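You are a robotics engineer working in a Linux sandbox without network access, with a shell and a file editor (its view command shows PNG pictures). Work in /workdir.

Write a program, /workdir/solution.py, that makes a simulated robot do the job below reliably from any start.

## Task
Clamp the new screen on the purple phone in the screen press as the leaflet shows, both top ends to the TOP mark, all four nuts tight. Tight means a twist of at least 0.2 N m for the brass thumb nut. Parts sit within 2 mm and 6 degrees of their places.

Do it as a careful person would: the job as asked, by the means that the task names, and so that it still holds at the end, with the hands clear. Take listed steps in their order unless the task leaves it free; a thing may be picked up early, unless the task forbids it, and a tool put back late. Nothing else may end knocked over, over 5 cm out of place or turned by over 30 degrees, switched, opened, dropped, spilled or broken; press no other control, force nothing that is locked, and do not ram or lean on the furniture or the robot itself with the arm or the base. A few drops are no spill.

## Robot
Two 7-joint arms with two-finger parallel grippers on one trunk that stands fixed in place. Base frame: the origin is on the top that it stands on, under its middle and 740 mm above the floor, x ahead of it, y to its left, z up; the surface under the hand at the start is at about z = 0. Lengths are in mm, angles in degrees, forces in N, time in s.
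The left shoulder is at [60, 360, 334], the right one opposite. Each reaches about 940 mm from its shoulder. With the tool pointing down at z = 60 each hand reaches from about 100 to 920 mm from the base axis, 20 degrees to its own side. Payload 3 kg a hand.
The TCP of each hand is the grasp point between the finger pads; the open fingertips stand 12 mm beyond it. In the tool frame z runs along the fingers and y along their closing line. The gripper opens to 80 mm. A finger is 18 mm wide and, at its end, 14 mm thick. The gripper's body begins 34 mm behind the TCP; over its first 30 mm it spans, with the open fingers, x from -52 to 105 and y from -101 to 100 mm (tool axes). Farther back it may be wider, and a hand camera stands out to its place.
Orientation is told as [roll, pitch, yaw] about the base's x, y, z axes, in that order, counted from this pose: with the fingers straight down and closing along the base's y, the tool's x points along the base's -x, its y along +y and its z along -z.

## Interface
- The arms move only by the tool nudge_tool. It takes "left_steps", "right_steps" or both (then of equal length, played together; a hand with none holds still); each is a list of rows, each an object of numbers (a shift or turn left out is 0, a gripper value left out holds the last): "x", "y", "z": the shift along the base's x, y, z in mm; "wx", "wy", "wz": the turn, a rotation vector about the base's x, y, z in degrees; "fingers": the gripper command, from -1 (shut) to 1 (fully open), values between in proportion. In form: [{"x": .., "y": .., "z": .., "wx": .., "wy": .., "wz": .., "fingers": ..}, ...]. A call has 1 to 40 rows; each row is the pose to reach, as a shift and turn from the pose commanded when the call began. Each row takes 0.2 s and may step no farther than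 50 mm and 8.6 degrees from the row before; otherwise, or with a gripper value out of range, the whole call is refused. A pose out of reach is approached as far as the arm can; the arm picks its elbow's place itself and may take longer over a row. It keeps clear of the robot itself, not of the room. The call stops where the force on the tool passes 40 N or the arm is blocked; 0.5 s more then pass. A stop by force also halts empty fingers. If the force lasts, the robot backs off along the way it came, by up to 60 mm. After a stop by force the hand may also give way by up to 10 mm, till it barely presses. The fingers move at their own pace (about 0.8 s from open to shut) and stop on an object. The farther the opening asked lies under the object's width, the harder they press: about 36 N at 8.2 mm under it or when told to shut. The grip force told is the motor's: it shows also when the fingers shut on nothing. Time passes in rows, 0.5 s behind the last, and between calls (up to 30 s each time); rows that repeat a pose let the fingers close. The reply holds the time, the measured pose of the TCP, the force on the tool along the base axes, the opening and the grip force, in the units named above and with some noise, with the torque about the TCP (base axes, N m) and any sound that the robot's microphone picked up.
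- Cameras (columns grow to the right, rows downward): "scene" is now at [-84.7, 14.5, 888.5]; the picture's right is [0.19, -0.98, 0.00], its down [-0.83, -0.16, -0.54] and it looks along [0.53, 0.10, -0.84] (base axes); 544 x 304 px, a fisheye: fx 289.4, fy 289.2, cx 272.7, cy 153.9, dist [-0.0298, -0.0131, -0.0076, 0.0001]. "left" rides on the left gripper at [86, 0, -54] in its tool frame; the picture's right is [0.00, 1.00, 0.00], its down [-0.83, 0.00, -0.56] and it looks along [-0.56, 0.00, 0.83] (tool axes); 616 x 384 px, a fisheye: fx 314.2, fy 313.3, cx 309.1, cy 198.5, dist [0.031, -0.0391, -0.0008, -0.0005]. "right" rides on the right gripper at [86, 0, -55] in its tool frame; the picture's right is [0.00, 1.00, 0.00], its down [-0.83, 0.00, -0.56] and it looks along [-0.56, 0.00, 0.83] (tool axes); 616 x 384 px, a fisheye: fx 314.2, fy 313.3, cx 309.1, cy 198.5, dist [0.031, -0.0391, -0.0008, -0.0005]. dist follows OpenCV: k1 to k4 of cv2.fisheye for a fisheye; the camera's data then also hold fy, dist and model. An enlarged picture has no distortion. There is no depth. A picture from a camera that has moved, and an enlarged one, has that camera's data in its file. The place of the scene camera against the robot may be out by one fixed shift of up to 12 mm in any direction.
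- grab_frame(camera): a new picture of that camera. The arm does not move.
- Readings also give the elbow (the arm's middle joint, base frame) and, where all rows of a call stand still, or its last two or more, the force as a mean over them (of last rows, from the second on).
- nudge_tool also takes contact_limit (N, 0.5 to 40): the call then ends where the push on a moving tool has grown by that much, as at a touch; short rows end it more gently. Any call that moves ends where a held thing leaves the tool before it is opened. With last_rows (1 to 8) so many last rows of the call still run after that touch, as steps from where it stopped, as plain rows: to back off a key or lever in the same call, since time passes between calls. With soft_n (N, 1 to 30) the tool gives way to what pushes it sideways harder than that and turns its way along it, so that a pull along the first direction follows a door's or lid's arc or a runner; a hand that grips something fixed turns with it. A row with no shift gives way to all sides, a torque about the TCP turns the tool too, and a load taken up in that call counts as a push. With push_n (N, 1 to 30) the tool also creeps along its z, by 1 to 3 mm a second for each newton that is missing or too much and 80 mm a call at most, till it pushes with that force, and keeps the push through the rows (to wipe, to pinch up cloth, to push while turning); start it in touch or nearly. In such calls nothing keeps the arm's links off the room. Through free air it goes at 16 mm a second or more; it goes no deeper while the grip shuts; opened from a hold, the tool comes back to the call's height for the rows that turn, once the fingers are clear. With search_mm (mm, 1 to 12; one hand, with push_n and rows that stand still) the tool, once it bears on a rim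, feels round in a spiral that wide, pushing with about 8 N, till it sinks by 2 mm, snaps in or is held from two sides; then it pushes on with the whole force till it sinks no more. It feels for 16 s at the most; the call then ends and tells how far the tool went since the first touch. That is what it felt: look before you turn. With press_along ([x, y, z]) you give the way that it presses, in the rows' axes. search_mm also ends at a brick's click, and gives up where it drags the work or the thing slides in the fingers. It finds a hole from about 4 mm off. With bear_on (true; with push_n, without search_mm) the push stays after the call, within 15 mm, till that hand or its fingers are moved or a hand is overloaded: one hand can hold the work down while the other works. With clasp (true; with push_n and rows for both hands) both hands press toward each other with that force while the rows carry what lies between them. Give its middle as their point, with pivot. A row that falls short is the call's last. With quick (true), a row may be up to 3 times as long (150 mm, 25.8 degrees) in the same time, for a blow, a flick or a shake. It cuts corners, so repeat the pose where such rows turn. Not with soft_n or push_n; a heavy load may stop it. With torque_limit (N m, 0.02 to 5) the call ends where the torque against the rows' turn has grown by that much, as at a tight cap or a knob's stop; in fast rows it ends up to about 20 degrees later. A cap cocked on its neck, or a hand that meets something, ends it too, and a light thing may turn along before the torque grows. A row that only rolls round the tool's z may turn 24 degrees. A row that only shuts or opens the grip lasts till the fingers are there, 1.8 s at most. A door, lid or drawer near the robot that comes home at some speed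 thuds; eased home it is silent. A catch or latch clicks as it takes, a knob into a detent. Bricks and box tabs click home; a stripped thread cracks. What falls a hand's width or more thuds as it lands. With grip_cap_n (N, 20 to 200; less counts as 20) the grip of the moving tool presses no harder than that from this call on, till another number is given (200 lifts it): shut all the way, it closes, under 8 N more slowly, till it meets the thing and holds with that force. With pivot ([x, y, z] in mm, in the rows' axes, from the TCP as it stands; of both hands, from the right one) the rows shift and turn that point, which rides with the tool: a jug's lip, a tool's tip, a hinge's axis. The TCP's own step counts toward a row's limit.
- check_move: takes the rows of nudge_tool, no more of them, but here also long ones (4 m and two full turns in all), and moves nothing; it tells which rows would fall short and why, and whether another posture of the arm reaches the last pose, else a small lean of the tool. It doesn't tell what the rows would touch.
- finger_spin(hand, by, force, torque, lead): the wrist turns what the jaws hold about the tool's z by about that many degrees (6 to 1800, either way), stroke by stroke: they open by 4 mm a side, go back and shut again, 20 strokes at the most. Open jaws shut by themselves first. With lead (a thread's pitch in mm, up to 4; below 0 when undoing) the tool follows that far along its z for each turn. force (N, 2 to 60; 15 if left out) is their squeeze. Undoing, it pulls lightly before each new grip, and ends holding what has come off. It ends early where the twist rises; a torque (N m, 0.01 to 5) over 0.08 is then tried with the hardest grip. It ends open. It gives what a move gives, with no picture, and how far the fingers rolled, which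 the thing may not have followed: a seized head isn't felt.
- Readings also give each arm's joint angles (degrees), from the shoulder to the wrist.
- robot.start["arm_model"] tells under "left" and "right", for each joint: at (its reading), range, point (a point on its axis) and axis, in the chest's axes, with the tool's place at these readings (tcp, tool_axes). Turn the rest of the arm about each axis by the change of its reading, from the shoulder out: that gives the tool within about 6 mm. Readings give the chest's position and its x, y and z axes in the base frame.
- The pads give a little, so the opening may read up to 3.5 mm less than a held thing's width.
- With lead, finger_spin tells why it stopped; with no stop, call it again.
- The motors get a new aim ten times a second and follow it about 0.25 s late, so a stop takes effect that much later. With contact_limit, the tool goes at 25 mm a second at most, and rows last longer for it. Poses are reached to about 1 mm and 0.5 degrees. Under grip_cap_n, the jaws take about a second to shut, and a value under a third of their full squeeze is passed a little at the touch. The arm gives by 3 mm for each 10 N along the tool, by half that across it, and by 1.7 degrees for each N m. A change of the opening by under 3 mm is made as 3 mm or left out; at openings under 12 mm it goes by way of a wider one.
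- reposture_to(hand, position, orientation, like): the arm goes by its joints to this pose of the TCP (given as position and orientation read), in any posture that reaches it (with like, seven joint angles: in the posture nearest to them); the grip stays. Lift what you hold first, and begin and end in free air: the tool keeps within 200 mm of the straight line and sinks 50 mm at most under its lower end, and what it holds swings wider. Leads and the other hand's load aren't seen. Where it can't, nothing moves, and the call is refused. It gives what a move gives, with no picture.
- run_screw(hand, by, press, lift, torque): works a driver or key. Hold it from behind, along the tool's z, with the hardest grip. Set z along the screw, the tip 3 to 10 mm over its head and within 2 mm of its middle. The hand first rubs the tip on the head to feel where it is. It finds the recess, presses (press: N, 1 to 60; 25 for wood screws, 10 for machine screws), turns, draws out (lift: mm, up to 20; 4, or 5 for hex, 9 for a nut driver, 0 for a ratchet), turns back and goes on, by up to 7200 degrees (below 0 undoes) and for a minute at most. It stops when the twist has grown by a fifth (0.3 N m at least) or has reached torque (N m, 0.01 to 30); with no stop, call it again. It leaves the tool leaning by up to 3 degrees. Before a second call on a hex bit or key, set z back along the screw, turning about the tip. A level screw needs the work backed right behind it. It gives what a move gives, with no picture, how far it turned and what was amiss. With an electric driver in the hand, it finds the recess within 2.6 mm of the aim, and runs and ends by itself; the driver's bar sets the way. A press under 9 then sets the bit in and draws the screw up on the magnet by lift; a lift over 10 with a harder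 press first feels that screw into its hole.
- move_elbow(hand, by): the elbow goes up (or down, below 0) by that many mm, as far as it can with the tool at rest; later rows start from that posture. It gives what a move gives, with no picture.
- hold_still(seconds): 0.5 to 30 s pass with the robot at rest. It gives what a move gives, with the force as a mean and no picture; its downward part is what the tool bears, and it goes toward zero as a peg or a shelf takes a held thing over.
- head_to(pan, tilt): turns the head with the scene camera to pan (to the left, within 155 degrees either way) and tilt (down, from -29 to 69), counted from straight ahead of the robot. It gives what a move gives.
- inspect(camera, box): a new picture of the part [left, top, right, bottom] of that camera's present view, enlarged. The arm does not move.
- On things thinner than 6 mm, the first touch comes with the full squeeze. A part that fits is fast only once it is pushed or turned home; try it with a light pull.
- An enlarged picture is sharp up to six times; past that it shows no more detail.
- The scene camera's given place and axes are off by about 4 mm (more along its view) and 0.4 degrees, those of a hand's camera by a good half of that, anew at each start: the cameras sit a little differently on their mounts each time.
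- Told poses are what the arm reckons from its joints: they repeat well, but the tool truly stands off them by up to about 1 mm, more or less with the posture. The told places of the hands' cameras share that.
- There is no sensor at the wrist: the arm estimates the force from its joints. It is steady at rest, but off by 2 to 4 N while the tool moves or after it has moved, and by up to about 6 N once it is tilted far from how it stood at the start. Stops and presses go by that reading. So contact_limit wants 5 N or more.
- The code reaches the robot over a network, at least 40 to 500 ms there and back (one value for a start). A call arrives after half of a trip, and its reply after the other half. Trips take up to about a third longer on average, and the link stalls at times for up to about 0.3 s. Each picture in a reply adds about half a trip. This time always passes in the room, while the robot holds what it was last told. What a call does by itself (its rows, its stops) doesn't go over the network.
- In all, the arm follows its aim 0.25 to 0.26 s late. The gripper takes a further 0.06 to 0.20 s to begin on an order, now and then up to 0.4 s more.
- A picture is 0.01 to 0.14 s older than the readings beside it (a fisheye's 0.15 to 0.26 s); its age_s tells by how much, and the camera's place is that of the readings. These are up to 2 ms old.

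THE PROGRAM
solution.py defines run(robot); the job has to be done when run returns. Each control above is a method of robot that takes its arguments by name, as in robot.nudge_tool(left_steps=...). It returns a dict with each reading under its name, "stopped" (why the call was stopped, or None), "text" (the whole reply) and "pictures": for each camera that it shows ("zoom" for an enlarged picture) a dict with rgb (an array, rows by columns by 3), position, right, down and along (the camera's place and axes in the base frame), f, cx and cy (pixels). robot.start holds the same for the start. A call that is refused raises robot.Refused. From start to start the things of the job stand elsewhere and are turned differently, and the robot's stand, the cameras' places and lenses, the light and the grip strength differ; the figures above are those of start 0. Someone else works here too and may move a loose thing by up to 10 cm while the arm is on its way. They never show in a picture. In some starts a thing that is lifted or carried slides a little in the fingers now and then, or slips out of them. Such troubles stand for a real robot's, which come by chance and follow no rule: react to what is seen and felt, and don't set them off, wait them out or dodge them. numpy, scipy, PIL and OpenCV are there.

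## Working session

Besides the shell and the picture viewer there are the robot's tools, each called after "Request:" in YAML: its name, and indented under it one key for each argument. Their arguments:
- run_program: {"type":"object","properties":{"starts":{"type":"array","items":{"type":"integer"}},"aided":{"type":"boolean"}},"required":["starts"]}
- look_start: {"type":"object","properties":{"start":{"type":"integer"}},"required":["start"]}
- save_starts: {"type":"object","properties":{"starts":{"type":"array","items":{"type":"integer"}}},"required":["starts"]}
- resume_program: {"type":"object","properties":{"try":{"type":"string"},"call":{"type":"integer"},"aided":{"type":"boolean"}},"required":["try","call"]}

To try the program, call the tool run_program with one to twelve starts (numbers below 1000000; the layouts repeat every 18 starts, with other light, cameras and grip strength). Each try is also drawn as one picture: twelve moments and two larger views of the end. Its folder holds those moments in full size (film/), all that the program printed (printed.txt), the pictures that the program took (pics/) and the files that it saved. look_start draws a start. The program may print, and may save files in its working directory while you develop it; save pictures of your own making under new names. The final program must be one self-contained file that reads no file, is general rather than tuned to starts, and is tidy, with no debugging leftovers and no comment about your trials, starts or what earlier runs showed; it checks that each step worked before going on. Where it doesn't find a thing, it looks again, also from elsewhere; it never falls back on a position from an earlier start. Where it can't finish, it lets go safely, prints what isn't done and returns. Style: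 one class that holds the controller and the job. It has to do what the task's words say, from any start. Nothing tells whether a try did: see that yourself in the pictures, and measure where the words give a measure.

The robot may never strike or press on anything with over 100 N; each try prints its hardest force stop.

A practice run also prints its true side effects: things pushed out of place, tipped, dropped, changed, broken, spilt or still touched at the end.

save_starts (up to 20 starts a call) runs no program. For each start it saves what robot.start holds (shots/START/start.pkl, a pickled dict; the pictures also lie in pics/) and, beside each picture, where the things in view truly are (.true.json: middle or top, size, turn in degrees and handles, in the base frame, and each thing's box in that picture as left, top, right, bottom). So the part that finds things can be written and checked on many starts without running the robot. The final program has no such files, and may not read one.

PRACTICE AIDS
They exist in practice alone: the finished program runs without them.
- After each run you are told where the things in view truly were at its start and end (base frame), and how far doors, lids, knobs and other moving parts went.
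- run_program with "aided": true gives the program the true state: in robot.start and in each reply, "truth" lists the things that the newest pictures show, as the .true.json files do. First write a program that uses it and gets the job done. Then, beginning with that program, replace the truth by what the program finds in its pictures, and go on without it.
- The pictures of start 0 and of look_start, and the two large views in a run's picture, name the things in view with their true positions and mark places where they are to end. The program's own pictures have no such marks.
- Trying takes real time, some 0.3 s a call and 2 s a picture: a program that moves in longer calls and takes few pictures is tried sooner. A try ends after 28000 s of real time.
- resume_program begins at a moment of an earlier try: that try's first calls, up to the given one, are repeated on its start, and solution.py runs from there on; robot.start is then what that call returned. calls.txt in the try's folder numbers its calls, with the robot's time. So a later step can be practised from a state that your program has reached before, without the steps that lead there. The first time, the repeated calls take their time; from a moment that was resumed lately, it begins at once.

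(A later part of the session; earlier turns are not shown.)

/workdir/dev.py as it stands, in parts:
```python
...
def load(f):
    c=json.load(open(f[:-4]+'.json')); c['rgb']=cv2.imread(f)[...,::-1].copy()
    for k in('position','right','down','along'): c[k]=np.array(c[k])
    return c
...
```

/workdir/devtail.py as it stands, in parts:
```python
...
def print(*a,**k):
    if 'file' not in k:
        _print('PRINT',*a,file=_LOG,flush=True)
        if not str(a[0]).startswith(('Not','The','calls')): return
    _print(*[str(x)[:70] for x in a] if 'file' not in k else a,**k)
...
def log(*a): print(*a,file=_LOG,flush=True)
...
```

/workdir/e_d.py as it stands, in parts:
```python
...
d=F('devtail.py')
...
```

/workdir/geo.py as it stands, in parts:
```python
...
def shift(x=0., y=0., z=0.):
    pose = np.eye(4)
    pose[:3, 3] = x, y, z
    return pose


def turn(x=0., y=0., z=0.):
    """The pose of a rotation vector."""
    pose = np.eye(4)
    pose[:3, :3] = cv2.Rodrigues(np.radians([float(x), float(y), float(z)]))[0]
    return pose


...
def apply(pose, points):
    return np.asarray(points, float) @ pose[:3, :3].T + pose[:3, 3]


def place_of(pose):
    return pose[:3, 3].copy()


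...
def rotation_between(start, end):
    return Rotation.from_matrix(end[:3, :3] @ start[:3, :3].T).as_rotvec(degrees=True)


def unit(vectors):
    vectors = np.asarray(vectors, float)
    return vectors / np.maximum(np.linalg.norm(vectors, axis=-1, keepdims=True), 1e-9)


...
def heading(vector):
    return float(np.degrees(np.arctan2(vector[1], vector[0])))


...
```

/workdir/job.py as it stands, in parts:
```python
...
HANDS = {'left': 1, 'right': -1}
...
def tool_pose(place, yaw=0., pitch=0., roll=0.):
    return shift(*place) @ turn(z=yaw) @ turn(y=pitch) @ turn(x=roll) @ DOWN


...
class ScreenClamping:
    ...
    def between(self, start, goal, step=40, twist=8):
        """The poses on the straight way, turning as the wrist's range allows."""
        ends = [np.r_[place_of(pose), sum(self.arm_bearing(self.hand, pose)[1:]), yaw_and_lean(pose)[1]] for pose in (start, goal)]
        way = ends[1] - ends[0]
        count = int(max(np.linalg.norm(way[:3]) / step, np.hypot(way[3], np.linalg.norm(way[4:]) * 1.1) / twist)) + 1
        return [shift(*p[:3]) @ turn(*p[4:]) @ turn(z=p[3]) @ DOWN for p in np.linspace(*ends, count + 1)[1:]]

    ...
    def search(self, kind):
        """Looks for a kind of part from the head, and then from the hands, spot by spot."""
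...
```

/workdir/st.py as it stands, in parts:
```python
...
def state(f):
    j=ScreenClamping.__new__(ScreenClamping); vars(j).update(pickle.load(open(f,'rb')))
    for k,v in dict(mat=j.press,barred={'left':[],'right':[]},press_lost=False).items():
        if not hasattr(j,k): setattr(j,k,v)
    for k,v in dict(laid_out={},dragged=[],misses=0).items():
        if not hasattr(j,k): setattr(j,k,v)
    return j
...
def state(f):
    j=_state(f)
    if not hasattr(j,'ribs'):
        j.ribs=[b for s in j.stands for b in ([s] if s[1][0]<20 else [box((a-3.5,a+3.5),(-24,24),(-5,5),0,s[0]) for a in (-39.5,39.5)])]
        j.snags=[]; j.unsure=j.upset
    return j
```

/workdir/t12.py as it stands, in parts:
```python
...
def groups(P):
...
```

```bash
cd /workdir && sed -n 492,560p runs/025_start6/log.txt | grep -v "^  fit\|^     nut" | cut -c1-230; echo; sed -n 1084,1100p runs/025_start10/log.txt | cut -c1-230;  sed -n 1114,1131p runs/025_start10/log.txt | cut -c1-230
```

```text
     washer [ 268.39 -281.39   11.5 ] yaw 33.5 tilt 0.0 0.98 TRUE [268.0, -280.0, 12.0] yaw -90.0 tilt 0
PLAN True washer direct left cost 1.50 pick [ 268.39 -281.39   23.1 ] yaw -176.5 lean [-0.  0.] put [364.73 -53.19  60.1 ] yaw 179.9 lean [0. 0.]
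   #344 t548 nudge_tool l  p[268.1, -281.1, 49.4] o[-0.1, -0.1, -176.5] F[0.4, 0.6, -0.1] w27.1 g0 el[159, 98, 502] q7=-102 q4=96 q3=5
   #345 inspect {'camera': 'left', 'box': [232, 165, 394, 327]}
   #346 t553 nudge_tool l {'contact_limit': 8} p[268.4, -281.2, 23.1] o[-0.1, -0.1, -176.5] F[-2.3, -0.4, -0.1] w27.1 g0 el[163, 90, 486] q7=-101 q4=95 q3=5
FELT d[-0.    0.29  0.  ] r[0.09 0.11 0.03]
   #347 t555 nudge_tool l {'grip_cap_n': 200} p[269.6, -274.1, 30.5] o[-0.4, -0.1, -176.5] F[0.0, 5.5, -0.1] w2.7 g24 el[163, 95, 495] q7=-101 q4=97 q3=5 STOP stopped in row 1 (left hand): F passed its limit at 40 N (the readings 
PRINT the washer is not in the fingers
===== recover call 347
   #348 t556 nudge_tool l  p[268.5, -274.7, 30.4] o[-0.2, -0.1, -176.5] F[-1.8, 0.3, -0.3] w9.2 g0 el[163, 95, 495] q7=-101 q4=97 q3=5
   #350 t560 nudge_tool l  p[267.6, -275.1, 125.5] o[-0.2, -0.1, -176.5] F[-0.5, 0.4, -1.1] w9.2 g0 el[153, 128, 544] q7=-101 q4=99 q3=7
   #352 t562 nudge_tool l  p[268.2, -281.1, 165.3] o[0.3, 0.0, 179.9] F[-1.6, 0.2, -0.8] w80.0 g0 el[151, 139, 556] q7=-105 q4=98 q3=8
   #353 inspect {'camera': 'left', 'box': [118, 0, 502, 384]}
STOCK 0.5s
COMB 0.0s
   #355 t567 nudge_tool l  p[268.0, -281.4, 165.0] o[0.2, -0.2, -67.3] F[-1.8, 0.3, 1.1] w80.0 g0 el[114, 126, 555] q7=1 q4=98 q3=-10
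   #356 t569 nudge_tool l  p[268.0, -281.5, 165.1] o[0.2, -0.2, -59.9] F[-0.2, -0.6, 0.3] w80.0 g0 el[111, 125, 555] q7=8 q4=98 q3=-11
   #357 inspect {'camera': 'left', 'box': [118, 0, 502, 384]}
STOCK 0.7s 
     washer [ 261.19 -274.26   11.63] yaw -89.4 tilt 88.6 0.84 TRUE [261.0, -273.0, 12.0] yaw -180.0 tilt 90
COMB 0.0s
LANDED washer 1 1 [([258.0, -51.0, -4.0], 90), ([-38.0, 53.0, 32.0], 0), ([38.0, -52.0, 32.0], 0), ([-38.0, -51.0, 32.0], 0)] | [([259.0, -51.0, -5.0], 89, 0.84)]
   #359 t576 nudge_tool l  p[260.9, -274.1, 106.8] o[-0.1, 0.1, -89.9] F[0.1, -0.6, -0.2] w80.0 g0 el[135, 116, 538] q7=-18 q4=100 q3=-1
   #360 inspect {'camera': 'left', 'box': [202, 65, 422, 285]}
STOCK 0.6s 
     washer [ 261.04 -274.7    11.52] yaw -89.4 tilt 89.7 0.98 TRUE [261.0, -273.0, 12.0] yaw -180.0 tilt 90
PLAN True washer staging left cost 13.11 pick [ 260.99 -269.36   19.43] yaw -89.4 lean [-34.    -0.33] put [418.01 140.06  20.92] yaw -90.0 lean [-34.   0.]
   #364 t584 nudge_tool l  p[260.5, -252.0, 44.4] o[0.5, -33.9, -89.6] F[-1.8, 0.6, 0.2] w27.4 g0 el[220, 134, 507] q7=-36 q4=122 q3=25
   #365 inspect {'camera': 'left', 'box': [232, 165, 391, 324]}
   #366 t589 nudge_tool l {'contact_limit': 8} p[261.4, -269.5, 20.7] o[0.0, -33.9, -89.3] F[-0.8, 0.3, 1.9] w27.4 g0 el[222, 118, 482] q7=-36 q4=116 q3=23
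FELT d[ 0.27 -0.47  0.7 ] r[0.1  0.   0.15]
   #367 t590 nudge_tool l {'grip_cap_n': 200} p[262.1, -269.2, 20.8] o[0.1, -34.0, -89.3] F[-0.6, 0.7, 2.0] w17.8 g24 el[222, 118, 482] q7=-36 q4=116 q3=23
   #368 t592 nudge_tool l  p[261.0, -268.8, 59.7] o[0.0, -33.9, -89.3] F[0.1, 0.6, 0.5] w17.8 g24 el[213, 133, 512] q7=-35 q4=120 q3=24
   #370 t596 nudge_tool l  p[418.1, 137.4, 65.4] o[0.3, -34.0, -90.2] F[-1.4, -0.3, -0.4] w17.8 g24 el[274, 492, 543] q7=-67 q4=157 q3=56 STOP stopped in row 16 (left hand): the arm was blocked (forearm on something outside); the 
      TEXT ['the left forearm leant on something, up to 62 N', 'hardest press of base, trunk or arm so far: 47 N']
PRINT a move was stopped in row 16 (left hand): the arm was blocked (forearm on something outside); the commanded pose is now the measured one
===== recover call 370
   #372 t598 nudge_tool l  p[418.4, 136.3, 71.1] o[0.4, -33.9, -90.2] F[-1.6, -0.5, 0.0] w17.8 g24 el[270, 492, 547] q7=-66 q4=157 q3=57 STOP stopped in row 3 (left hand): the arm was blocked (forearm on something outside); the co
      TEXT ['the left forearm leant on something, up to 37 N', 'hardest press of base, trunk or arm so far: 47 N']
PRINT a move was stopped in row 3 (left hand): the arm was blocked (forearm on something outside); the commanded pose is now the measured one
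===== recover call 372
   #374 t599 nudge_tool l  p[417.9, 135.2, 71.9] o[0.3, -34.0, -90.3] F[-1.8, -0.6, -0.9] w17.8 g24 el[269, 492, 547] q7=-66 q4=157 q3=58 STOP stopped in row 2 (left hand): the arm was blocked (forearm on something outside); the c
      TEXT ['the left forearm leant on something, up to 32 N', 'hardest press of base, trunk or arm so far: 47 N']
PRINT a move was stopped in row 2 (left hand): the arm was blocked (forearm on something outside); the commanded pose is now the measured one
===== recover call 374
   #376 t600 nudge_tool l  p[417.4, 133.8, 73.4] o[0.4, -34.1, -90.5] F[-0.2, 0.4, 0.4] w17.8 g24 el[269, 492, 547] q7=-66 q4=157 q3=58 STOP stopped in row 2 (left hand): the arm was blocked (forearm on something outside); the com
      TEXT ['the left forearm leant on something, up to 30 N', 'hardest press of base, trunk or arm so far: 47 N']
PRINT a move was stopped in row 2 (left hand): the arm was blocked (forearm on something outside); the commanded pose is now the measured one
===== recover call 376
   #378 t602 nudge_tool l  p[416.7, 132.7, 74.6] o[0.3, -34.1, -90.5] F[0.1, -1.5, 0.5] w17.8 g24 el[268, 492, 548] q7=-66 q4=157 q3=58 STOP stopped in row 2 (left hand): the arm was blocked (forearm on something outside); the com
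      TEXT ['the left forearm leant on something, up to 28 N', 'hardest press of base, trunk or arm so far: 47 N']
PRINT a move was stopped in row 2 (left hand): the arm was blocked (forearm on something outside); the commanded pose is now the measured one
===== recover call 378
   #380 t604 nudge_tool l  p[416.1, 117.9, 83.3] o[0.6, -33.9, -91.1] F[-0.4, 0.0, 1.5] w17.8 g24 el[268, 482, 554] q7=-64 q4=157 q3=60 STOP stopped in row 3 (left hand): the arm was blocked (forearm on something outside); the com
      TEXT ['the left forearm leant on something, up to 83 N', 'hardest press of base, trunk or arm so far: 77 N']
PRINT a move was stopped in row 3 (left hand): the arm was blocked (forearm on something outside); the commanded pose is now the measured one
===== recover call 380
   #382 t606 nudge_tool l  p[415.6, 118.0, 110.6] o[0.6, -33.9, -91.1] F[-0.5, -0.3, -0.5] w17.8 g24 el[246, 494, 567] q7=-62 q4=158 q3=68
      TEXT ['hardest press of base, trunk or arm so far: 77 N']
   #383 t607 nudge_tool l  p[414.3, 117.0, 112.6] o[0.6, -33.9, -91.1] F[-0.5, -1.2, 1.4] w17.8 g24 el[244, 494, 568] q7=-62 q4=158 q3=69 STOP stopped in row 2 (left hand): the arm was blocked; the commanded pose is now the measur
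      TEXT ['the left forearm leant on something, up to 40 N', 'hardest press of base, trunk or arm so far: 77 N']
PRINT a move was stopped in row 2 (left hand): the arm was blocked; the commanded pose is now the measured one
===== recover call 383

PLAN True nut staging left cost 7.95 pick [414.06 137.31  19.37] yaw -27.9 lean [-14.03 -26.51] put [456.53 191.1   22.27] yaw -151.2 lean [ 26.36 -48.27]
   #782 t1335 nudge_tool l  p[408.3, 140.9, 83.5] o[10.8, -8.8, -78.3] F[1.4, 1.2, 2.6] w33.2 g0 el[172, 280, 630] q7=-40 q4=161 q3=-10
   #783 t1340 nudge_tool l  p[400.6, 144.3, 45.5] o[-0.1, -29.9, -27.7] F[-0.8, 1.7, 0.4] w33.2 g0 el[67, 125, 560] q7=-109 q4=148 q3=-55
   #784 inspect {'camera': 'left', 'box': [218, 154, 394, 330]}
  fit sight_again nut 0.80 d[-0.09 -0.11 -0.35] r[ 0. -0.  0.]
  fit sight_again nut 0.81 d[-0.05  0.27  0.04] r[ 0.03 -0.02  0.  ]
   #785 t1344 nudge_tool l {'contact_limit': 8} p[413.9, 137.4, 19.3] o[-0.1, -29.9, -27.8] F[-0.7, 1.1, 2.2] w33.2 g0 el[75, 100, 531] q7=-107 q4=145 q3=-51
FELT d[-0.06  0.2   0.28] r[-0.03  0.13  0.04]
   #786 t1345 nudge_tool l {'grip_cap_n': 200} p[413.9, 137.3, 19.2] o[-0.1, -29.9, -27.8] F[-0.8, 1.0, 1.5] w23.5 g23 el[75, 100, 531] q7=-107 q4=145 q3=-51
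   #787 t1347 nudge_tool l  p[413.9, 137.5, 58.5] o[-0.1, -29.9, -27.8] F[0.1, 0.8, -1.3] w23.5 g23 el[73, 132, 568] q7=-107 q4=147 q3=-55
   #788 out of reach [456.41 190.96  36.39] yaw -151.1 lean [ 26.47 -48.33] left hand would fall short: row 15, 16, 17, 18, 19, 20, 21, 22, 23 (row 15: the arm would meet the robot's body; short by 5.0 mm and 8.0 degrees; another 
   #790 t1351 nudge_tool l  p[428.9, 95.6, 105.7] o[38.1, 15.5, -95.1] F[-1.1, 2.3, -1.2] w23.5 g24 el[95, 124, 557] q7=-134 q4=138 q3=-28
   #791 t1353 nudge_tool l  p[457.1, 190.9, 64.5] o[0.6, 55.1, -150.6] F[-1.3, 2.7, -1.1] w23.5 g23 el[58, 53, 446] q7=-171 q4=140 q3=-38 STOP stopped in row 9 (left hand): the arm was blocked; the commanded pose is now the measur
      TEXT ['the left forearm leant on something, up to 21 N']
PRINT a move was stopped in row 9 (left hand): the arm was blocked; the commanded pose is now the measured one
===== recover call 791
   #793 t1356 nudge_tool l  p[456.2, 190.4, 124.8] o[0.7, 55.1, -150.5] F[-1.7, 1.3, -4.0] w23.5 g24 el[69, 85, 510] q7=-187 q4=142 q3=-41
PLAN True nut staging left cost 8.06 pick [418.32 139.95  19.2 ] yaw -78.1 lean [-25.44  -5.38] put [456.67 190.95  23.08] yaw -150.0 lean [ 26.72 -46.27]
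   #808 t1387 reposture_to l  p[418.4, 134.2, 105.9] o[0.0, -0.1, -30.0] F[0.8, 0.3, 0.8] w80.0 g0 el[159, 298, 639] q7=2 q4=152 q3=-0
   #809 t1389 nudge_tool l  p[414.5, 157.8, 56.2] o[0.2, -25.8, -78.0] F[0.4, 0.8, 1.3] w33.0 g0 el[279, 426, 567] q7=-133 q4=151 q3=66
   #810 t1390 nudge_tool l  p[414.9, 152.9, 46.6] o[0.2, -25.8, -77.9] F[1.5, 2.0, 1.6] w33.0 g0 el[295, 438, 547] q7=-132 q4=150 q3=66
   #811 inspect {'camera': 'left', 'box': [219, 154, 395, 330]}
  fit sight_again nut 0.88 d[-0.14  0.04  0.04] r[-0. -0. -0.]
  fit sight_again nut 0.89 d[-0.06  0.21  0.08] r[-0.03 -0.02 -0.  ]
   #812 t1394 nudge_tool l {'contact_limit': 8} p[418.4, 139.9, 19.0] o[0.1, -25.9, -78.0] F[2.3, 1.8, 2.6] w33.0 g0 el[325, 444, 505] q7=-129 q4=148 q3=63
FELT d[ 0.22 -0.09 -0.24] r[ 0.12 -0.07  0.09]
   #813 t1395 nudge_tool l {'grip_cap_n': 200} p[418.3, 139.8, 19.0] o[0.1, -26.2, -78.3] F[0.5, 0.9, 1.4] w23.5 g22 el[325, 445, 505] q7=-129 q4=148 q3=63
   #814 t1397 nudge_tool l  p[418.3, 139.7, 51.4] o[0.1, -26.2, -78.2] F[-0.4, 1.0, -0.3] w23.5 g24 el[290, 419, 559] q7=-128 q4=150 q3=64
   #815 t1398 nudge_tool l  p[418.7, 139.9, 59.0] o[0.1, -26.2, -78.3] F[1.6, 1.6, -1.5] w23.5 g23 el[278, 409, 572] q7=-127 q4=150 q3=64
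   #817 t1399 nudge_tool l  p[424.6, 147.7, 120.8] o[11.6, -17.4, -90.8] F[0.4, 1.0, 0.2] w23.5 g23 el[166, 329, 641] q7=-114 q4=157 q3=63
   #818 t1401 nudge_tool l  p[438.8, 167.9, 95.9] o[23.7, 14.1, -114.1] F[0.1, 0.6, -1.2] w23.5 g23 el[167, 221, 610] q7=-134 q4=155 q3=-9
   #819 t1404 nudge_tool l  p[458.9, 187.2, 61.8] o[1.0, 53.1, -148.9] F[-0.9, 2.7, -2.3] w23.5 g23 el[79, 59, 459] q7=-177 q4=138 q3=-36 STOP stopped in row 11 (left hand): the arm was blocked (forearm on something outside); the 
      TEXT ['the left forearm leant on something, up to 61 N', 'hardest press of base, trunk or arm so far: 58 N']
PRINT a move was stopped in row 11 (left hand): the arm was blocked (forearm on something outside); the commanded pose is now the measured one
===== recover call 819
```

```bash
cd /workdir && ls runs/025_start6 | grep -v state | head; sed -n 368,371p runs/025_start6/calls.txt | cut -c1-700; python - <<'EOF'
import pickle,glob
s=pickle.load(open(glob.glob('shots/*/start.pkl')[0],'rb'))
print(s['arm_model']['left']); print(s['arm_model']['right']['range'])
print([k for k in s])
EOF
grep -h "out of reach" runs/025_start10/log.txt | head -2 | cut -c1-400
```

```text
calls.txt
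film
film.png
log.txt
pics
printed.txt
solution.py
368 591.9 s nudge_tool
369 592.2 s check_move
370 596.1 s nudge_tool
371 596.5 s check_move
{'at': [25.38, 18.72, 4.9, 92.53, -1.7, 68.81, 30.67], 'range': [[-164.0, 164.0], [-99.0, 99.0], [-164.0, 164.0], [6.0, 174.0], [-164.0, 164.0], [-33.0, 179.0], [-209.0, 119.0]], 'point': [[60.0, 360.0, 0.0], [60.0, 360.0, 0.0], [151.6, 316.5, 299.3], [218.9, 276.8, 272.9], [553.9, 81.3, 211.1], [553.9, 81.3, 211.1], [629.7, 36.5, 104.1]], 'axis': [[0.0, 0.0, -1.0], [0.4286, 0.9035, 0.0], [-0.2899, 0.1375, -0.9471], [0.5001, 0.8655, -0.0274], [-0.8024, 0.475, 0.3613], [0.5096, 0.8604, 0.0003], [-0.0003, -0.0002, 1.0]], 'slides': [False, False, False, False, False, False, False], 'tcp': [629.7, 36.5, 4.1], 'tool_axes': [[-1.0, -0.0006, -0.0003], [-0.0006, 1.0, 0.0002], [0.0003, 0.0002, -1.0]]}
[[-164.0, 164.0], [-99.0, 99.0], [-164.0, 164.0], [6.0, 174.0], [-164.0, 164.0], [-33.0, 179.0], [-209.0, 119.0]]
['stopped', 'text', 'time', 'left_position', 'left_orientation', 'left_ft_force', 'left_torque', 'left_grip_width', 'left_grasp_force', 'left_joint angles', 'left_elbow', 'right_position', 'right_orientation', 'right_ft_force', 'right_torque', 'right_grip_width', 'right_grasp_force', 'right_joint angles', 'right_elbow', 'chest position', 'chest axes', 'head pan, tilt', 'pictures', 'arm_model']
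   #217 out of reach [ 303.72 -219.73   17.3 ] yaw -177.9 lean [-0.  0.] right hand would fall short: row 4, 6 (row 4: joint 4 at its end (1 is at the shoulder); short by 6.0 mm and 0.0 degrees; another posture of the arm reaches the last pose)
   #218 out of reach [ 303.72 -219.73   17.3 ] yaw -177.9 lean [-0.  0.] right hand would fall short: row 5, 7 (row 5: joint 4 at its end (1 is at the shoulder); short by 6.0 mm and 0.0 degrees; another posture of the arm reaches the last pose)
```

```bash
cd /workdir && cat > t42.py <<'EOF'
from st import *
import glob,re,sys
S=pickle.load(open(glob.glob('shots/*/start.pkl')[0],'rb'))
CH=np.array([0,0,334.])
def fk(h,q):
    m=S['arm_model'][h]; T=np.eye(4); P=[];A=[]
    for p,a,q0,qq in zip(m['point'],m['axis'],m['at'],q):
        p=np.array(p)+CH; a=unit(a); P.append(apply(T,p)); A.append(T[:3,:3]@a)
        T=T@shift(*p)@turn(*a*(qq-q0))@shift(*-p)
    E=shift(*(np.array(m['tcp'])+CH)); E[:3,:3]=Rotation.from_matrix(np.array(m['tool_axes']).T).as_matrix()
    return T@E,np.array(P),np.array(A)
def jac(T,P,A,w): return np.vstack([np.cross(A,place_of(T)-P).T/1000,A.T*w])
def errv(T,G,w): return np.r_[(place_of(G)-place_of(T))/1000,np.radians(rotation_between(T,G))*w]
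def ik3(h,G,q3,q4,q7,el):
    best=None
    side=HANDS[h]
    for q1 in (-side*heading(el-np.array([60,360*side,0]))-q3*0, -side*heading(place_of(G)-np.array([60,360*side,0]))):
      for q5 in (0,60,-60):
        def f(x):
            T,P,A=fk(h,np.r_[x[:2],q3,x[2:]]); return np.r_[errv(T,G,.3)*1000,(P[3]-el)*.3,(x[2]-q4)*.3,(x[5]-q7)*.3]
        r=least_squares(f,[q1,15,q4,q5,40,q7],max_nfev=25)
        if best is None or r.cost<best.cost: best=r
        if best.cost<8: return np.r_[best.x[:2],q3,best.x[2:]]
if __name__=='__main__':
    from multiprocessing import Pool
    rows=[]
    for f in sorted(glob.glob('runs/025_start*/log.txt')):
        prev=None
        for l in open(f):
            m=re.match(r"   #(\d+) t\d+ (\w+) (\w) (.*?) ?p(\[.*?\]) o(\[.*?\]) .* el(\[.*?\]) q7=(\S+) q4=(\S+) q3=(\S+)",l)
            if not m: continue
            n,ctl,h,opt,p,o,el,q7,q4,q3=m.groups(); h={'l':'left','r':'right'}[h]; p,o,el=map(eval,(p,o,el))
            cur=(h,tool_pose(p,o[2],o[1],o[0]),float(q3),float(q4),float(q7),np.array(el,float))
            if prev and prev[0]==h and ctl=='nudge_tool' and 'STOP' not in l and abs(cur[2]-prev[2])>3 and (min(-cur[1][2,2],-prev[1][2,2])<.93 or len(rows)%3==0 or np.random.rand()<.1): rows.append((f[5:16],int(n),prev,cur))
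            prev=cur
    print(len(rows))
    def one(r): return r[0],r[1],r[2][0],ik3(*r[2]),r[2][1],ik3(*r[3]),r[3][1]
    globals()['one']=one
    with Pool(2) as p: D=[d for d in p.map(one,rows[:900]) if d[3] is not None and d[5] is not None]
    print(len(D)); pickle.dump(D,open('t42.pkl','wb'))
EOF
OMP_NUM_THREADS=1 timeout 550 python t42.py
```

```text
251
251
```

```bash
cd /workdir && cat > t43.py <<'EOF'
from t42 import *
D=pickle.load(open('t42.pkl','rb'))
j=state(glob.glob('runs/025_start6/state_37*.pkl')[0])
def sim(h,q,poses,W=np.ones(7),k=0,rest=None):
    q=q.copy()
    for G in poses:
        for it in range(2):
            T,P,A=fk(h,q); J=jac(T,P,A,.3); Wi=np.diag(1/W)
            Jp=Wi@J.T@np.linalg.inv(J@Wi@J.T+1e-5*np.eye(6))
            dq=np.degrees(Jp@errv(T,G,.3))
            if k and it==0: dq+=(np.eye(7)-Jp@J)@(k*(rest-q))
            q+=dq
    return q
def test(show=False,**kw):
    E=[]
    for run,n,h,q0,G0,q1,G1 in D:
        j.hand=h; poses=j.between(G0,G1,20,4)
        q=sim(h,q0,poses,**kw); e=fk(h,q)[1][3]; t=fk(h,q1)[1][3]
        E.append(np.linalg.norm(e-t))
        if show and (abs(q1[2]-q0[2])>20): print(run,n,h[0],'q3 %.0f->%.0f pred %.0f'%(q0[2],q1[2],q[2]),t.round(),e.round(),len(poses))
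    return np.percentile(E,(25,50,75,90,97)).round()
if __name__=='__main__':
    print(test(True))
EOF
OMP_NUM_THREADS=1 timeout 550 python t43.py | tail -45
```

```text
025_start0/ 652 r q3 39->-41 pred -53 [ 80. -57. 453.] [ 26. -44. 410.] 28
025_start0/ 657 r q3 -42->-64 pred -64 [  84. -559.  592.] [  83. -557.  593.] 40
025_start0/ 880 l q3 18->-32 pred -57 [165. 266. 628.] [126. 214. 619.] 12
025_start0/ 887 l q3 -38->-16 pred -17 [166. 303. 637.] [166. 302. 637.] 15
025_start0/ 913 r q3 26->-2 pred -3 [146. -82. 482.] [142. -81. 482.] 36
025_start0/ 926 r q3 3->-21 pred -19 [  26. -405.  656.] [  25. -400.  656.] 23
025_start1/ 206 r q3 15->36 pred 39 [ 106. -280.  647.] [ 106. -281.  647.] 3
025_start1/ 415 l q3 16->44 pred 20 [264. 253. 566.] [202. 209. 587.] 15
025_start1/ 581 r q3 10->54 pred 45 [ 281. -333.  573.] [ 268. -321.  583.] 8
025_start1/ 587 r q3 54->6 pred -48 [ 188. -101.  486.] [ 19. -50. 427.] 23
025_start1/ 597 r q3 21->48 pred 49 [ 323. -316.  522.] [ 327. -322.  518.] 10
025_start1/ 602 r q3 50->3 pred 3 [ 164. -206.  603.] [ 165. -207.  602.] 16
025_start1/ 714 r q3 8->43 pred 50 [ 230. -264.  596.] [ 250. -279.  587.] 33
025_start10 77 r q3 -8->18 pred 19 [ 269. -130.  434.] [ 271. -131.  434.] 40
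025_start10 783 l q3 -10->-55 pred 2 [ 66. 124. 560.] [244. 237. 574.] 14
025_start10 790 l q3 -55->-28 pred -34 [ 97. 124. 557.] [ 80. 116. 551.] 20
025_start10 803 l q3 -10->-32 pred -37 [145. 276. 638.] [142. 271. 637.] 9
025_start10 809 l q3 -0->66 pred 60 [278. 425. 568.] [268. 393. 583.] 14
025_start10 818 l q3 63->-9 pred -13 [167. 221. 609.] [162. 218. 610.] 10
025_start10 845 r q3 22->-20 pred -20 [ 153. -129.  545.] [ 152. -129.  545.] 22
025_start10 851 r q3 -18->11 pred 37 [ 279. -325.  574.] [ 295. -409.  555.] 22
025_start10 869 r q3 -58->-25 pred -19 [ 78. -64. 471.] [ 98. -69. 477.] 35
025_start10 914 l q3 35->12 pred 12 [204. 179. 564.] [203. 178. 564.] 24
025_start17 388 r q3 -8->-54 pred -18 [ 112. -449.  644.] [  69. -390.  659.] 40
025_start17 467 r q3 1->54 pred 36 [  34. -295.  653.] [  53. -311.  657.] 18
025_start2/ 382 l q3 -0->22 pred 22 [231. 126. 484.] [230. 126. 484.] 32
025_start2/ 526 l q3 7->34 pred 34 [220. 232. 588.] [220. 232. 588.] 32
025_start2/ 634 r q3 15->39 pred 39 [ 311. -236.  502.] [ 311. -236.  502.] 9
025_start4/ 668 r q3 73->8 pred 7 [ 176. -232.  611.] [ 174. -231.  611.] 38
025_start4/ 690 r q3 10->34 pred 34 [ 279. -205.  520.] [ 279. -205.  520.] 17
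025_start4/ 703 r q3 40->84 pred 83 [ -23. -253.  631.] [ -17. -256.  634.] 34
025_start6/ 18 r q3 8->40 pred 42 [ 119. -291.  648.] [ 120. -292.  648.] 20
025_start6/ 364 l q3 -1->25 pred 25 [220. 134. 507.] [220. 134. 507.] 10
025_start6/ 410 r q3 -1->29 pred 29 [ 130. -292.  646.] [ 130. -292.  646.] 26
025_start6/ 493 l q3 3->39 pred 38 [258. 349. 594.] [262. 362. 590.] 16
025_start6/ 756 l q3 20->42 pred 46 [195. 247. 609.] [205. 253. 606.] 6
025_start6/ 762 l q3 35->-6 pred -6 [114. 261. 641.] [114. 261. 640.] 7
025_start6/ 828 l q3 35->4 pred -16 [185. 268. 621.] [169. 248. 621.] 16
025_start7/ 117 r q3 10->-13 pred -16 [ 136. -319.  649.] [ 136. -319.  649.] 40
025_start7/ 520 r q3 -7->-31 pred -34 [ 152. -363.  647.] [ 152. -362.  647.] 20
025_start7/ 578 r q3 -1->-32 pred -48 [102. -62. 461.] [ 41. -46. 421.] 21
025_start7/ 583 r q3 -32->-3 pred -4 [ 206. -166.  552.] [ 204. -164.  552.] 15
025_start7/ 610 r q3 18->-18 pred -17 [100. -87. 509.] [102. -87. 509.] 28
025_start7/ 711 l q3 8->34 pred 34 [283. 256. 549.] [283. 257. 549.] 14
[ 0.  1.  3.  8. 72.]
```

```bash
cd /workdir; sed -n 925,1022p runs/025_start4/log.txt | grep -v "^  fit\|inspect\|^STOCK" | cut -c1-250 | sed 's/ F\[[^]]*\]//' | awk 'NR<=16 || NR>38'
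```

```text
     nut [246.99 -90.65  10.72] yaw 62.8 tilt 179.6 0.98 TRUE [225.0, -110.0, 15.0] yaw -4.0 tilt 90
PLAN False nut staging right cost 8.79 pick [245.44 -93.66  19.11] yaw 62.8 lean [ 19.57 -10.04] put [ 431.26 -196.51   21.95] yaw -60.0 lean [49.92 28.82]
PLAN True nut staging right cost 9.00 pick [245.79 -92.99  18.82] yaw 62.8 lean [16.01 -8.22] put [ 430.99 -196.05   22.18] yaw -60.0 lean [49.05 28.32]
   #661 t1011 nudge_tool r  p[242.0, -101.4, 47.2] o[0.0, -17.7, 62.7] w32.8 g0 el[230, -267, 597] q7=-38 q4=174 q3=47
   #663 t1014 nudge_tool r {'contact_limit': 8} p[246.2, -93.5, 25.8] o[-0.1, -17.7, 62.7] w32.8 g0 el[200, -210, 588] q7=-12 q4=172 q3=10
      TEXT ['right hand out of reach, approached as far as the arm can: row 14 (row 14: joint 4, 6 at its end (1 is at the shoulder); short by 3.0 mm and 1.0 degrees)']
FELT d[ 0.36 -0.44  6.97] r[-0.31  0.05 -0.16]
PRINT a finger met something beside the nut
===== recover call 663
   #664 out of reach [246.2 -93.5 125. ] yaw 62.7 lean [15.68 -8.21] right hand would fall short: row 13 (row 13: the arm can't take that pose from this posture; short by 4.0 mm and 0.0 degrees; another posture of the arm reaches the last pose)
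   #666 t1018 nudge_tool r  p[239.3, -107.2, 73.6] o[0.2, -17.6, 62.6] w32.8 g0 el[234, -313, 606] q7=-55 q4=174 q3=73
   #668 t1036 nudge_tool r  p[370.7, 47.1, 103.2] o[0.2, 0.3, -149.5] w80.0 g0 el[175, -231, 611] q7=-154 q4=135 q3=8
     nut [369.5   46.03  10.91] yaw 144.2 tilt 179.6 0.99 TRUE [370.0, 46.0, 11.0] yaw 8.0 tilt 180
PLAN True nut staging right cost 11.39 pick [369.3   45.94  17.13] yaw 24.2 lean [ 0.82 -1.82] put [382.75 185.08  16.81] yaw 30.0 lean [ 0.8  -1.38]
   #673 t1056 nudge_tool r  p[386.1, 41.1, 150.7] o[-0.5, -1.6, 55.0] w32.8 g0 el[134, -239, 628] q7=-8 q4=135 q3=-17
   #674 t1059 nudge_tool r  p[368.1, 45.1, 48.9] o[0.1, -1.9, 24.3] w32.8 g0 el[157, -174, 585] q7=19 q4=135 q3=-12
   #700 t1120 nudge_tool r  p[431.8, -196.3, 21.6] o[0.0, 55.1, -59.9] w32.8 g0 el[297, -454, 538] q7=30 q4=136 q3=36
   #701 t1122 nudge_tool r  p[441.7, -214.4, 94.8] o[0.0, 55.1, -59.9] w32.8 g0 el[248, -440, 589] q7=32 q4=138 q3=40
   #703 t1141 nudge_tool r  p[247.1, -90.8, 105.7] o[-0.2, -0.1, 59.9] w80.0 g0 el[-23, -254, 632] q7=-41 q4=165 q3=84
     nut [247.14 -90.64   9.96] yaw 9.9 tilt 179.5 0.97 TRUE [225.0, -110.0, 15.0] yaw -4.0 tilt 90 
     nut [ 224.91 -110.06   16.11] yaw 85.8 tilt 90.2 1.02 TRUE [225.0, -110.0, 15.0] yaw -4.0 tilt 90
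PLAN True nut staging right cost 11.89 pick [247.41 -89.91  17.37] yaw 69.9 lean [-5.63  2.06] put [383.25 185.78  18.05] yaw 60.0 lean [-4.72  2.73]
   #707 t1150 nudge_tool r  p[247.2, -91.1, 143.9] o[-0.2, -0.1, 59.9] w80.0 g0 el[-78, -277, 618] q7=-40 q4=165 q3=70
   #708 t1153 reposture_to r  p[246.9, -91.0, 143.8] o[-0.2, -0.3, 59.8] w80.0 g0 el[57, -361, 661] q7=-5 q4=169 q3=1
   #710 t1155 nudge_tool r  p[248.5, -86.9, 49.4] o[0.0, 5.9, 69.8] w32.8 g0 el[137, -254, 633] q7=-8 q4=163 q3=1
   #712 t1159 nudge_tool r {'contact_limit': 8} p[246.8, -90.3, 18.8] o[0.0, 5.9, 69.8] w32.8 g0 el[157, -224, 615] q7=-6 q4=162 q3=-1
FELT d[-0.2   0.14  0.11] r[ 0.09 -0.03 -0.08]
   #713 t1160 nudge_tool r {'grip_cap_n': 200} p[246.8, -90.3, 19.0] o[0.0, 5.9, 69.8] w24.8 g23 el[157, -224, 615] q7=-6 q4=162 q3=-1
   #714 t1162 nudge_tool r  p[247.1, -90.4, 60.3] o[0.0, 5.9, 69.8] w24.8 g23 el[128, -267, 640] q7=-9 q4=164 q3=2
   #716 t1166 nudge_tool r  p[383.4, 186.0, 32.1] o[-0.1, 5.5, 60.2] w24.8 g23 el[207, -127, 510] q7=1 q4=101 q3=3
   #717 t1169 nudge_tool r {'contact_limit': 6} p[383.1, 186.3, 18.9] o[0.0, 5.5, 60.2] w24.8 g22 el[210, -123, 502] q7=1 q4=101 q3=3
FELT d[0.03 0.35 1.54] r[-0.13  0.07  0.28]
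   #718 t1171 nudge_tool r  p[383.1, 186.2, 18.9] o[-0.1, 5.5, 60.2] w32.8 g0 el[210, -123, 502] q7=1 q4=101 q3=3
   #719 t1173 nudge_tool r  p[384.1, 188.2, 95.2] o[-0.1, 5.4, 59.7] w32.8 g0 el[196, -147, 542] q7=2 q4=102 q3=3
   #721 t1178 nudge_tool r  p[459.7, -360.1, 270.1] o[0.2, 0.0, 0.0] w32.8 g0 el[24, -412, 655] q7=9 q4=150 q3=-24
   #722 t1180 reposture_to r  p[459.9, -359.5, 269.4] o[0.2, 0.1, 0.0] w32.8 g0 el[24, -360, 659] q7=-0 q4=151 q3=0
   #723 t1183 nudge_tool r  p[369.9, -360.0, 659.4] o[0.2, 0.1, 0.0] w32.8 g0 el[-42, -360, 644] q7=0 q4=100 q3=-0
   #724 t1184 nudge_tool l  p[410.0, 362.9, 470.6] o[-0.1, 0.1, 0.0] w79.6 g0 el[-68, 377, 634] q7=2 q4=134 q3=-4
   #725 t1186 nudge_tool l  p[450.3, 361.1, 310.2] o[-0.2, 0.1, 0.0] w79.6 g0 el[-5, 373, 654] q7=2 q4=149 q3=-5
   #726 t1187 nudge_tool l  p[460.2, 360.1, 270.2] o[-0.1, 0.0, -0.1] w79.6 g0 el[24, 371, 658] q7=2 q4=151 q3=-5
   #728 t1189 nudge_tool l  p[434.4, 214.7, 229.4] o[0.1, 0.0, 0.1] w79.6 g0 el[47, 352, 660] q7=19 q4=153 q3=8
   #729 t1191 nudge_tool l  p[409.7, 69.6, 190.4] o[-0.1, 0.0, 0.0] w79.6 g0 el[109, 312, 653] q7=38 q4=145 q3=19
   #730 t1193 nudge_tool l  p[349.3, -57.4, 148.1] o[-0.2, 0.0, -22.5] w79.6 g0 el[164, 263, 628] q7=39 q4=136 q3=27
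   #731 t1196 nudge_tool l  p[225.1, -110.2, 111.1] o[-0.3, 0.1, -90.0] w79.6 g0 el[175, 233, 612] q7=-4 q4=137 q3=38
     nut [ 224.19 -109.12   14.67] yaw -94.2 tilt 89.7 1.00 TRUE [225.0, -110.0, 15.0] yaw -4.0 tilt 90
PLAN True nut direct left cost 6.87 pick [ 223.95 -112.31   19.43] yaw -94.2 lean [33.91 -2.49] put [318.86  75.62  60.74] yaw -150.1 lean [-27.77  48.24]
PRINT there is no free way for the left hand
===== recover call 734
   #736 t1199 nudge_tool l  p[224.9, -110.2, 124.7] o[-0.3, 0.1, -90.0] w79.6 g0 el[166, 240, 619] q7=-5 q4=137 q3=40
   #738 t1202 nudge_tool l  p[224.3, -108.9, 109.2] o[0.2, 0.1, -90.0] w79.6 g0 el[174, 233, 612] q7=-2 q4=137 q3=37
     nut [ 224.15 -109.03   14.63] yaw -94.2 tilt 89.6 1.00 TRUE [225.0, -110.0, 15.0] yaw -4.0 tilt 90
PLAN True nut direct left cost 6.87 pick [ 223.91 -112.26   19.43] yaw -94.2 lean [33.91 -2.48] put [318.9   75.64  60.77] yaw -150.1 lean [-27.76  48.22]
PRINT there is no free way for the left hand
===== recover call 741
```

```bash
cd /workdir && f(){ sed -n $2p runs/025_start$1/log.txt | grep -v "^  fit\|inspect\|^STOCK\|^     nut\|TEXT" | cut -c1-210 | sed 's/ el\[.*q3=[-0-9]*//'; echo; }; f 6 695,707; f 6 785,798; f 17 664,676; f 4 600,621; f 7 526,532
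```

```text
   #459 t746 nudge_tool l  p[418.0, 131.1, 62.1] o[-0.3, 0.2, -165.0] F[-0.6, 1.1, 0.1] w27.1 g0
   #460 t748 nudge_tool l  p[418.5, 130.7, 49.6] o[-0.2, 0.3, -172.0] F[-1.1, 0.8, 2.1] w27.1 g0
   #462 t753 nudge_tool l {'contact_limit': 8} p[418.1, 130.1, 15.5] o[0.0, 0.0, -172.1] F[-1.5, -2.0, 0.7] w26.8 g0
FELT d[-0.48 -0.33  0.9 ] r[0.   0.   0.11]
   #463 t755 nudge_tool l {'grip_cap_n': 200} p[419.3, 130.4, 15.3] o[0.0, 0.0, -172.1] F[0.1, 0.4, -0.9] w2.7 g24
PRINT the washer is not in the fingers

   #507 t846 nudge_tool l  p[419.1, 137.9, 65.9] o[0.0, -0.2, -156.8] F[-0.7, 0.3, -0.1] w26.7 g0
   #508 t848 nudge_tool l  p[418.7, 139.3, 49.7] o[0.0, -0.1, -171.3] F[-1.3, -0.2, -1.5] w26.7 g0
   #510 t853 nudge_tool l {'contact_limit': 8} p[418.9, 138.6, 15.5] o[0.0, 0.0, -171.3] F[-1.1, -0.5, 1.5] w26.7 g0
FELT d[ 0.1  -0.16  0.9 ] r[ 0.   -0.    0.04]
   #511 t854 nudge_tool l {'grip_cap_n': 200} p[418.6, 138.9, 15.9] o[0.0, -0.1, -171.3] F[-1.3, 0.1, 0.9] w24.4 g0 STOP stopped in row 1 (left hand): F passed its limit at
PRINT the washer is not in the fingers

PLAN False washer direct right cost 4.46 pick [ 258.24 -142.89   16.1 ] yaw -119.8 lean [-0.  0.] put [210.62  73.12  60.1 ] yaw -164.9 lean [-0.  0.]
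PLAN True washer direct right cost 4.64 pick [ 258.24 -142.89   16.1 ] yaw -59.8 lean [-0. -0.] put [210.62  73.12  60.1 ] yaw 15.1 lean [ 0. -0.]
   #473 t742 nudge_tool r  p[256.5, -142.5, 122.4] o[-0.1, 0.1, -29.9] F[1.8, 1.0, -0.8] w79.9 g0
   #474 t744 reposture_to r  p[256.4, -142.6, 122.3] o[-0.1, 0.0, -29.9] F[1.3, 1.2, -1.7] w79.9 g0
   #476 t745 reposture_to r  p[256.5, -142.4, 122.4] o[-0.1, 0.1, -29.9] F[1.3, 1.3, -1.6] w79.9 g0
   #477 t748 nudge_tool r  p[258.3, -142.5, 49.5] o[0.0, 0.0, -59.9] F[2.3, 1.0, 2.0] w26.7 g0
   #479 t752 nudge_tool r {'contact_limit': 8} p[258.7, -143.0, 15.3] o[0.0, 0.0, -59.8] F[0.0, -0.1, 4.1] w26.7 g0
FELT d[ 0.13 -0.06  0.7 ] r[ 0.   -0.    0.02]
   #480 t753 nudge_tool r {'grip_cap_n': 200} p[258.2, -143.4, 15.4] o[-0.1, 0.0, -59.8] F[2.4, -0.3, 0.3] w25.1 g0 STOP stopped in row 1 (right hand): F passed its limit 
PRINT the washer is not in the fingers

   #420 t609 nudge_tool l  p[210.1, -1.2, 83.9] o[0.0, 0.1, -179.8] F[-0.4, 1.3, 0.8] w18.4 g23
INHAND washer d[ 1.28 -0.94  2.87] r[-0.    2.29  0.12] now [ 1.   -1.04 -8.73] yaw -150.0 tilt 2.4
PRESS d[-0.04  0.13  0.19] r[-0.01  0.08  0.07]
   #423 t611 nudge_tool l  p[211.7, -2.7, 81.9] o[0.0, -2.5, -179.8] F[-1.3, -0.8, 0.9] w18.4 g23
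   #424 t614 nudge_tool l {'contact_limit': 8} p[212.8, -2.9, 67.1] o[0.0, -2.6, -179.8] F[-0.2, 1.4, 2.5] w17.6 g22 STOP stopped in row 13 (left hand): F changed by as mu
FELT d[ 1.01 -0.48  8.67] r[-0.19  0.13  0.07]
   #425 t619 nudge_tool l {'push_n': 8, 'search_mm': 3, 'press_along': [0, 0, -1]} p[212.6, -2.4, 66.5] o[0.7, -2.3, 179.6] F[-2.3, 0.9, 1.3] w17.6 g23 STOP stopped in row
   #426 t620 nudge_tool l  p[212.1, -2.2, 81.5] o[0.7, -2.3, 179.6] F[-2.3, 0.9, 0.4] w17.6 g23
PRINT the washer is not to be seen in the fingers
===== recover call 428
   #430 t623 nudge_tool l  p[212.5, -2.1, 125.0] o[0.6, -2.3, 179.6] F[-1.2, 0.9, 0.9] w17.6 g23
PLAN True washer staging left cost 3.14 pick [ 278.56 -229.25   20.17] yaw -170.5 lean [-0.2   2.39] put [ 278.87 -130.77   13.17] yaw -180.0 lean [0.2  2.39]
   #433 t630 nudge_tool l  p[279.4, -131.3, 34.7] o[-0.4, -2.2, -179.9] F[-0.4, 1.4, 2.2] w17.6 g23
   #434 t631 nudge_tool l  p[279.5, -131.3, 27.8] o[-0.3, -2.2, -179.9] F[-0.9, 1.0, 1.5] w17.6 g23

SEAT washer None
   #368 t554 nudge_tool l  p[349.6, -243.1, 106.4] o[0.1, 0.0, 180.0] F[-0.7, 1.4, 0.0] w79.8 g0
     washer [ 346.03 -246.38    4.5 ] yaw 68.5 tilt 0.0 1.05 TRUE [345.0, -247.0, 5.0] yaw -91.0 tilt 0
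PRINT-ish DRAG washer [ 346.03 -246.38    4.5 ] yaw 68.5 tilt 0.0
PRINT there is no way to take the washer
```

```bash
cd /workdir && cat > t44.py <<'EOF'
import re,glob,sys,collections
for kind in sys.argv[1:]:
  R=collections.defaultdict(list)
  for f in sorted(glob.glob('runs/02[0245]_start*/log.txt')):
    plan=None
    for l in open(f):
        if l.startswith('PLAN True'): plan=l if l.split()[2]==kind else None
        if plan and 'grip_cap_n' in l:
            z,yaw,lean=re.search(r'pick \[.*?(\S+) *\] yaw (\S+) lean (\[.*?\])',plan).groups()
            w=float(re.search(r' w([\d.]+)',l).group(1)); zz=eval(re.search(r'p(\[.*?\])',l).group(1))[2]
            R[(round(float(z)),abs(round(float(yaw)))%180//30*30)].append('%.1f%s'%(w,'!' if 'STOP' in l else '')); plan=None
  for k in sorted(R): print(kind,k,len(R[k]),' '.join(sorted(R[k],key=lambda s:float(s.strip('!')))[:12]))
EOF
python t44.py washer
```

```text
washer (16, 0) 1 17.8
washer (16, 60) 3 17.6 18.0 25.1!
washer (16, 90) 2 17.8 18.6
washer (16, 150) 10 2.7 17.6 17.7 17.8 17.9 18.2 18.3 18.5 18.8 24.4!
washer (19, 60) 2 17.8 18.0
washer (19, 90) 1 17.8
washer (21, 0) 6 18.6 18.6 18.6 18.7 18.7 18.8
washer (21, 150) 81 17.6 17.8 17.8 17.8 17.9 17.9 18.0 18.0 18.0 18.0 18.0 18.0
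washer (23, 0) 7 17.6 18.6 18.7 18.8 18.8 19.0 19.0
washer (23, 150) 41 2.7! 17.7 17.7 17.8 17.9 18.4 18.4 18.5 18.5 18.6 18.6 18.6
washer (28, 30) 1 17.8
washer (28, 120) 1 18.3
washer (28, 150) 1 18.3
```

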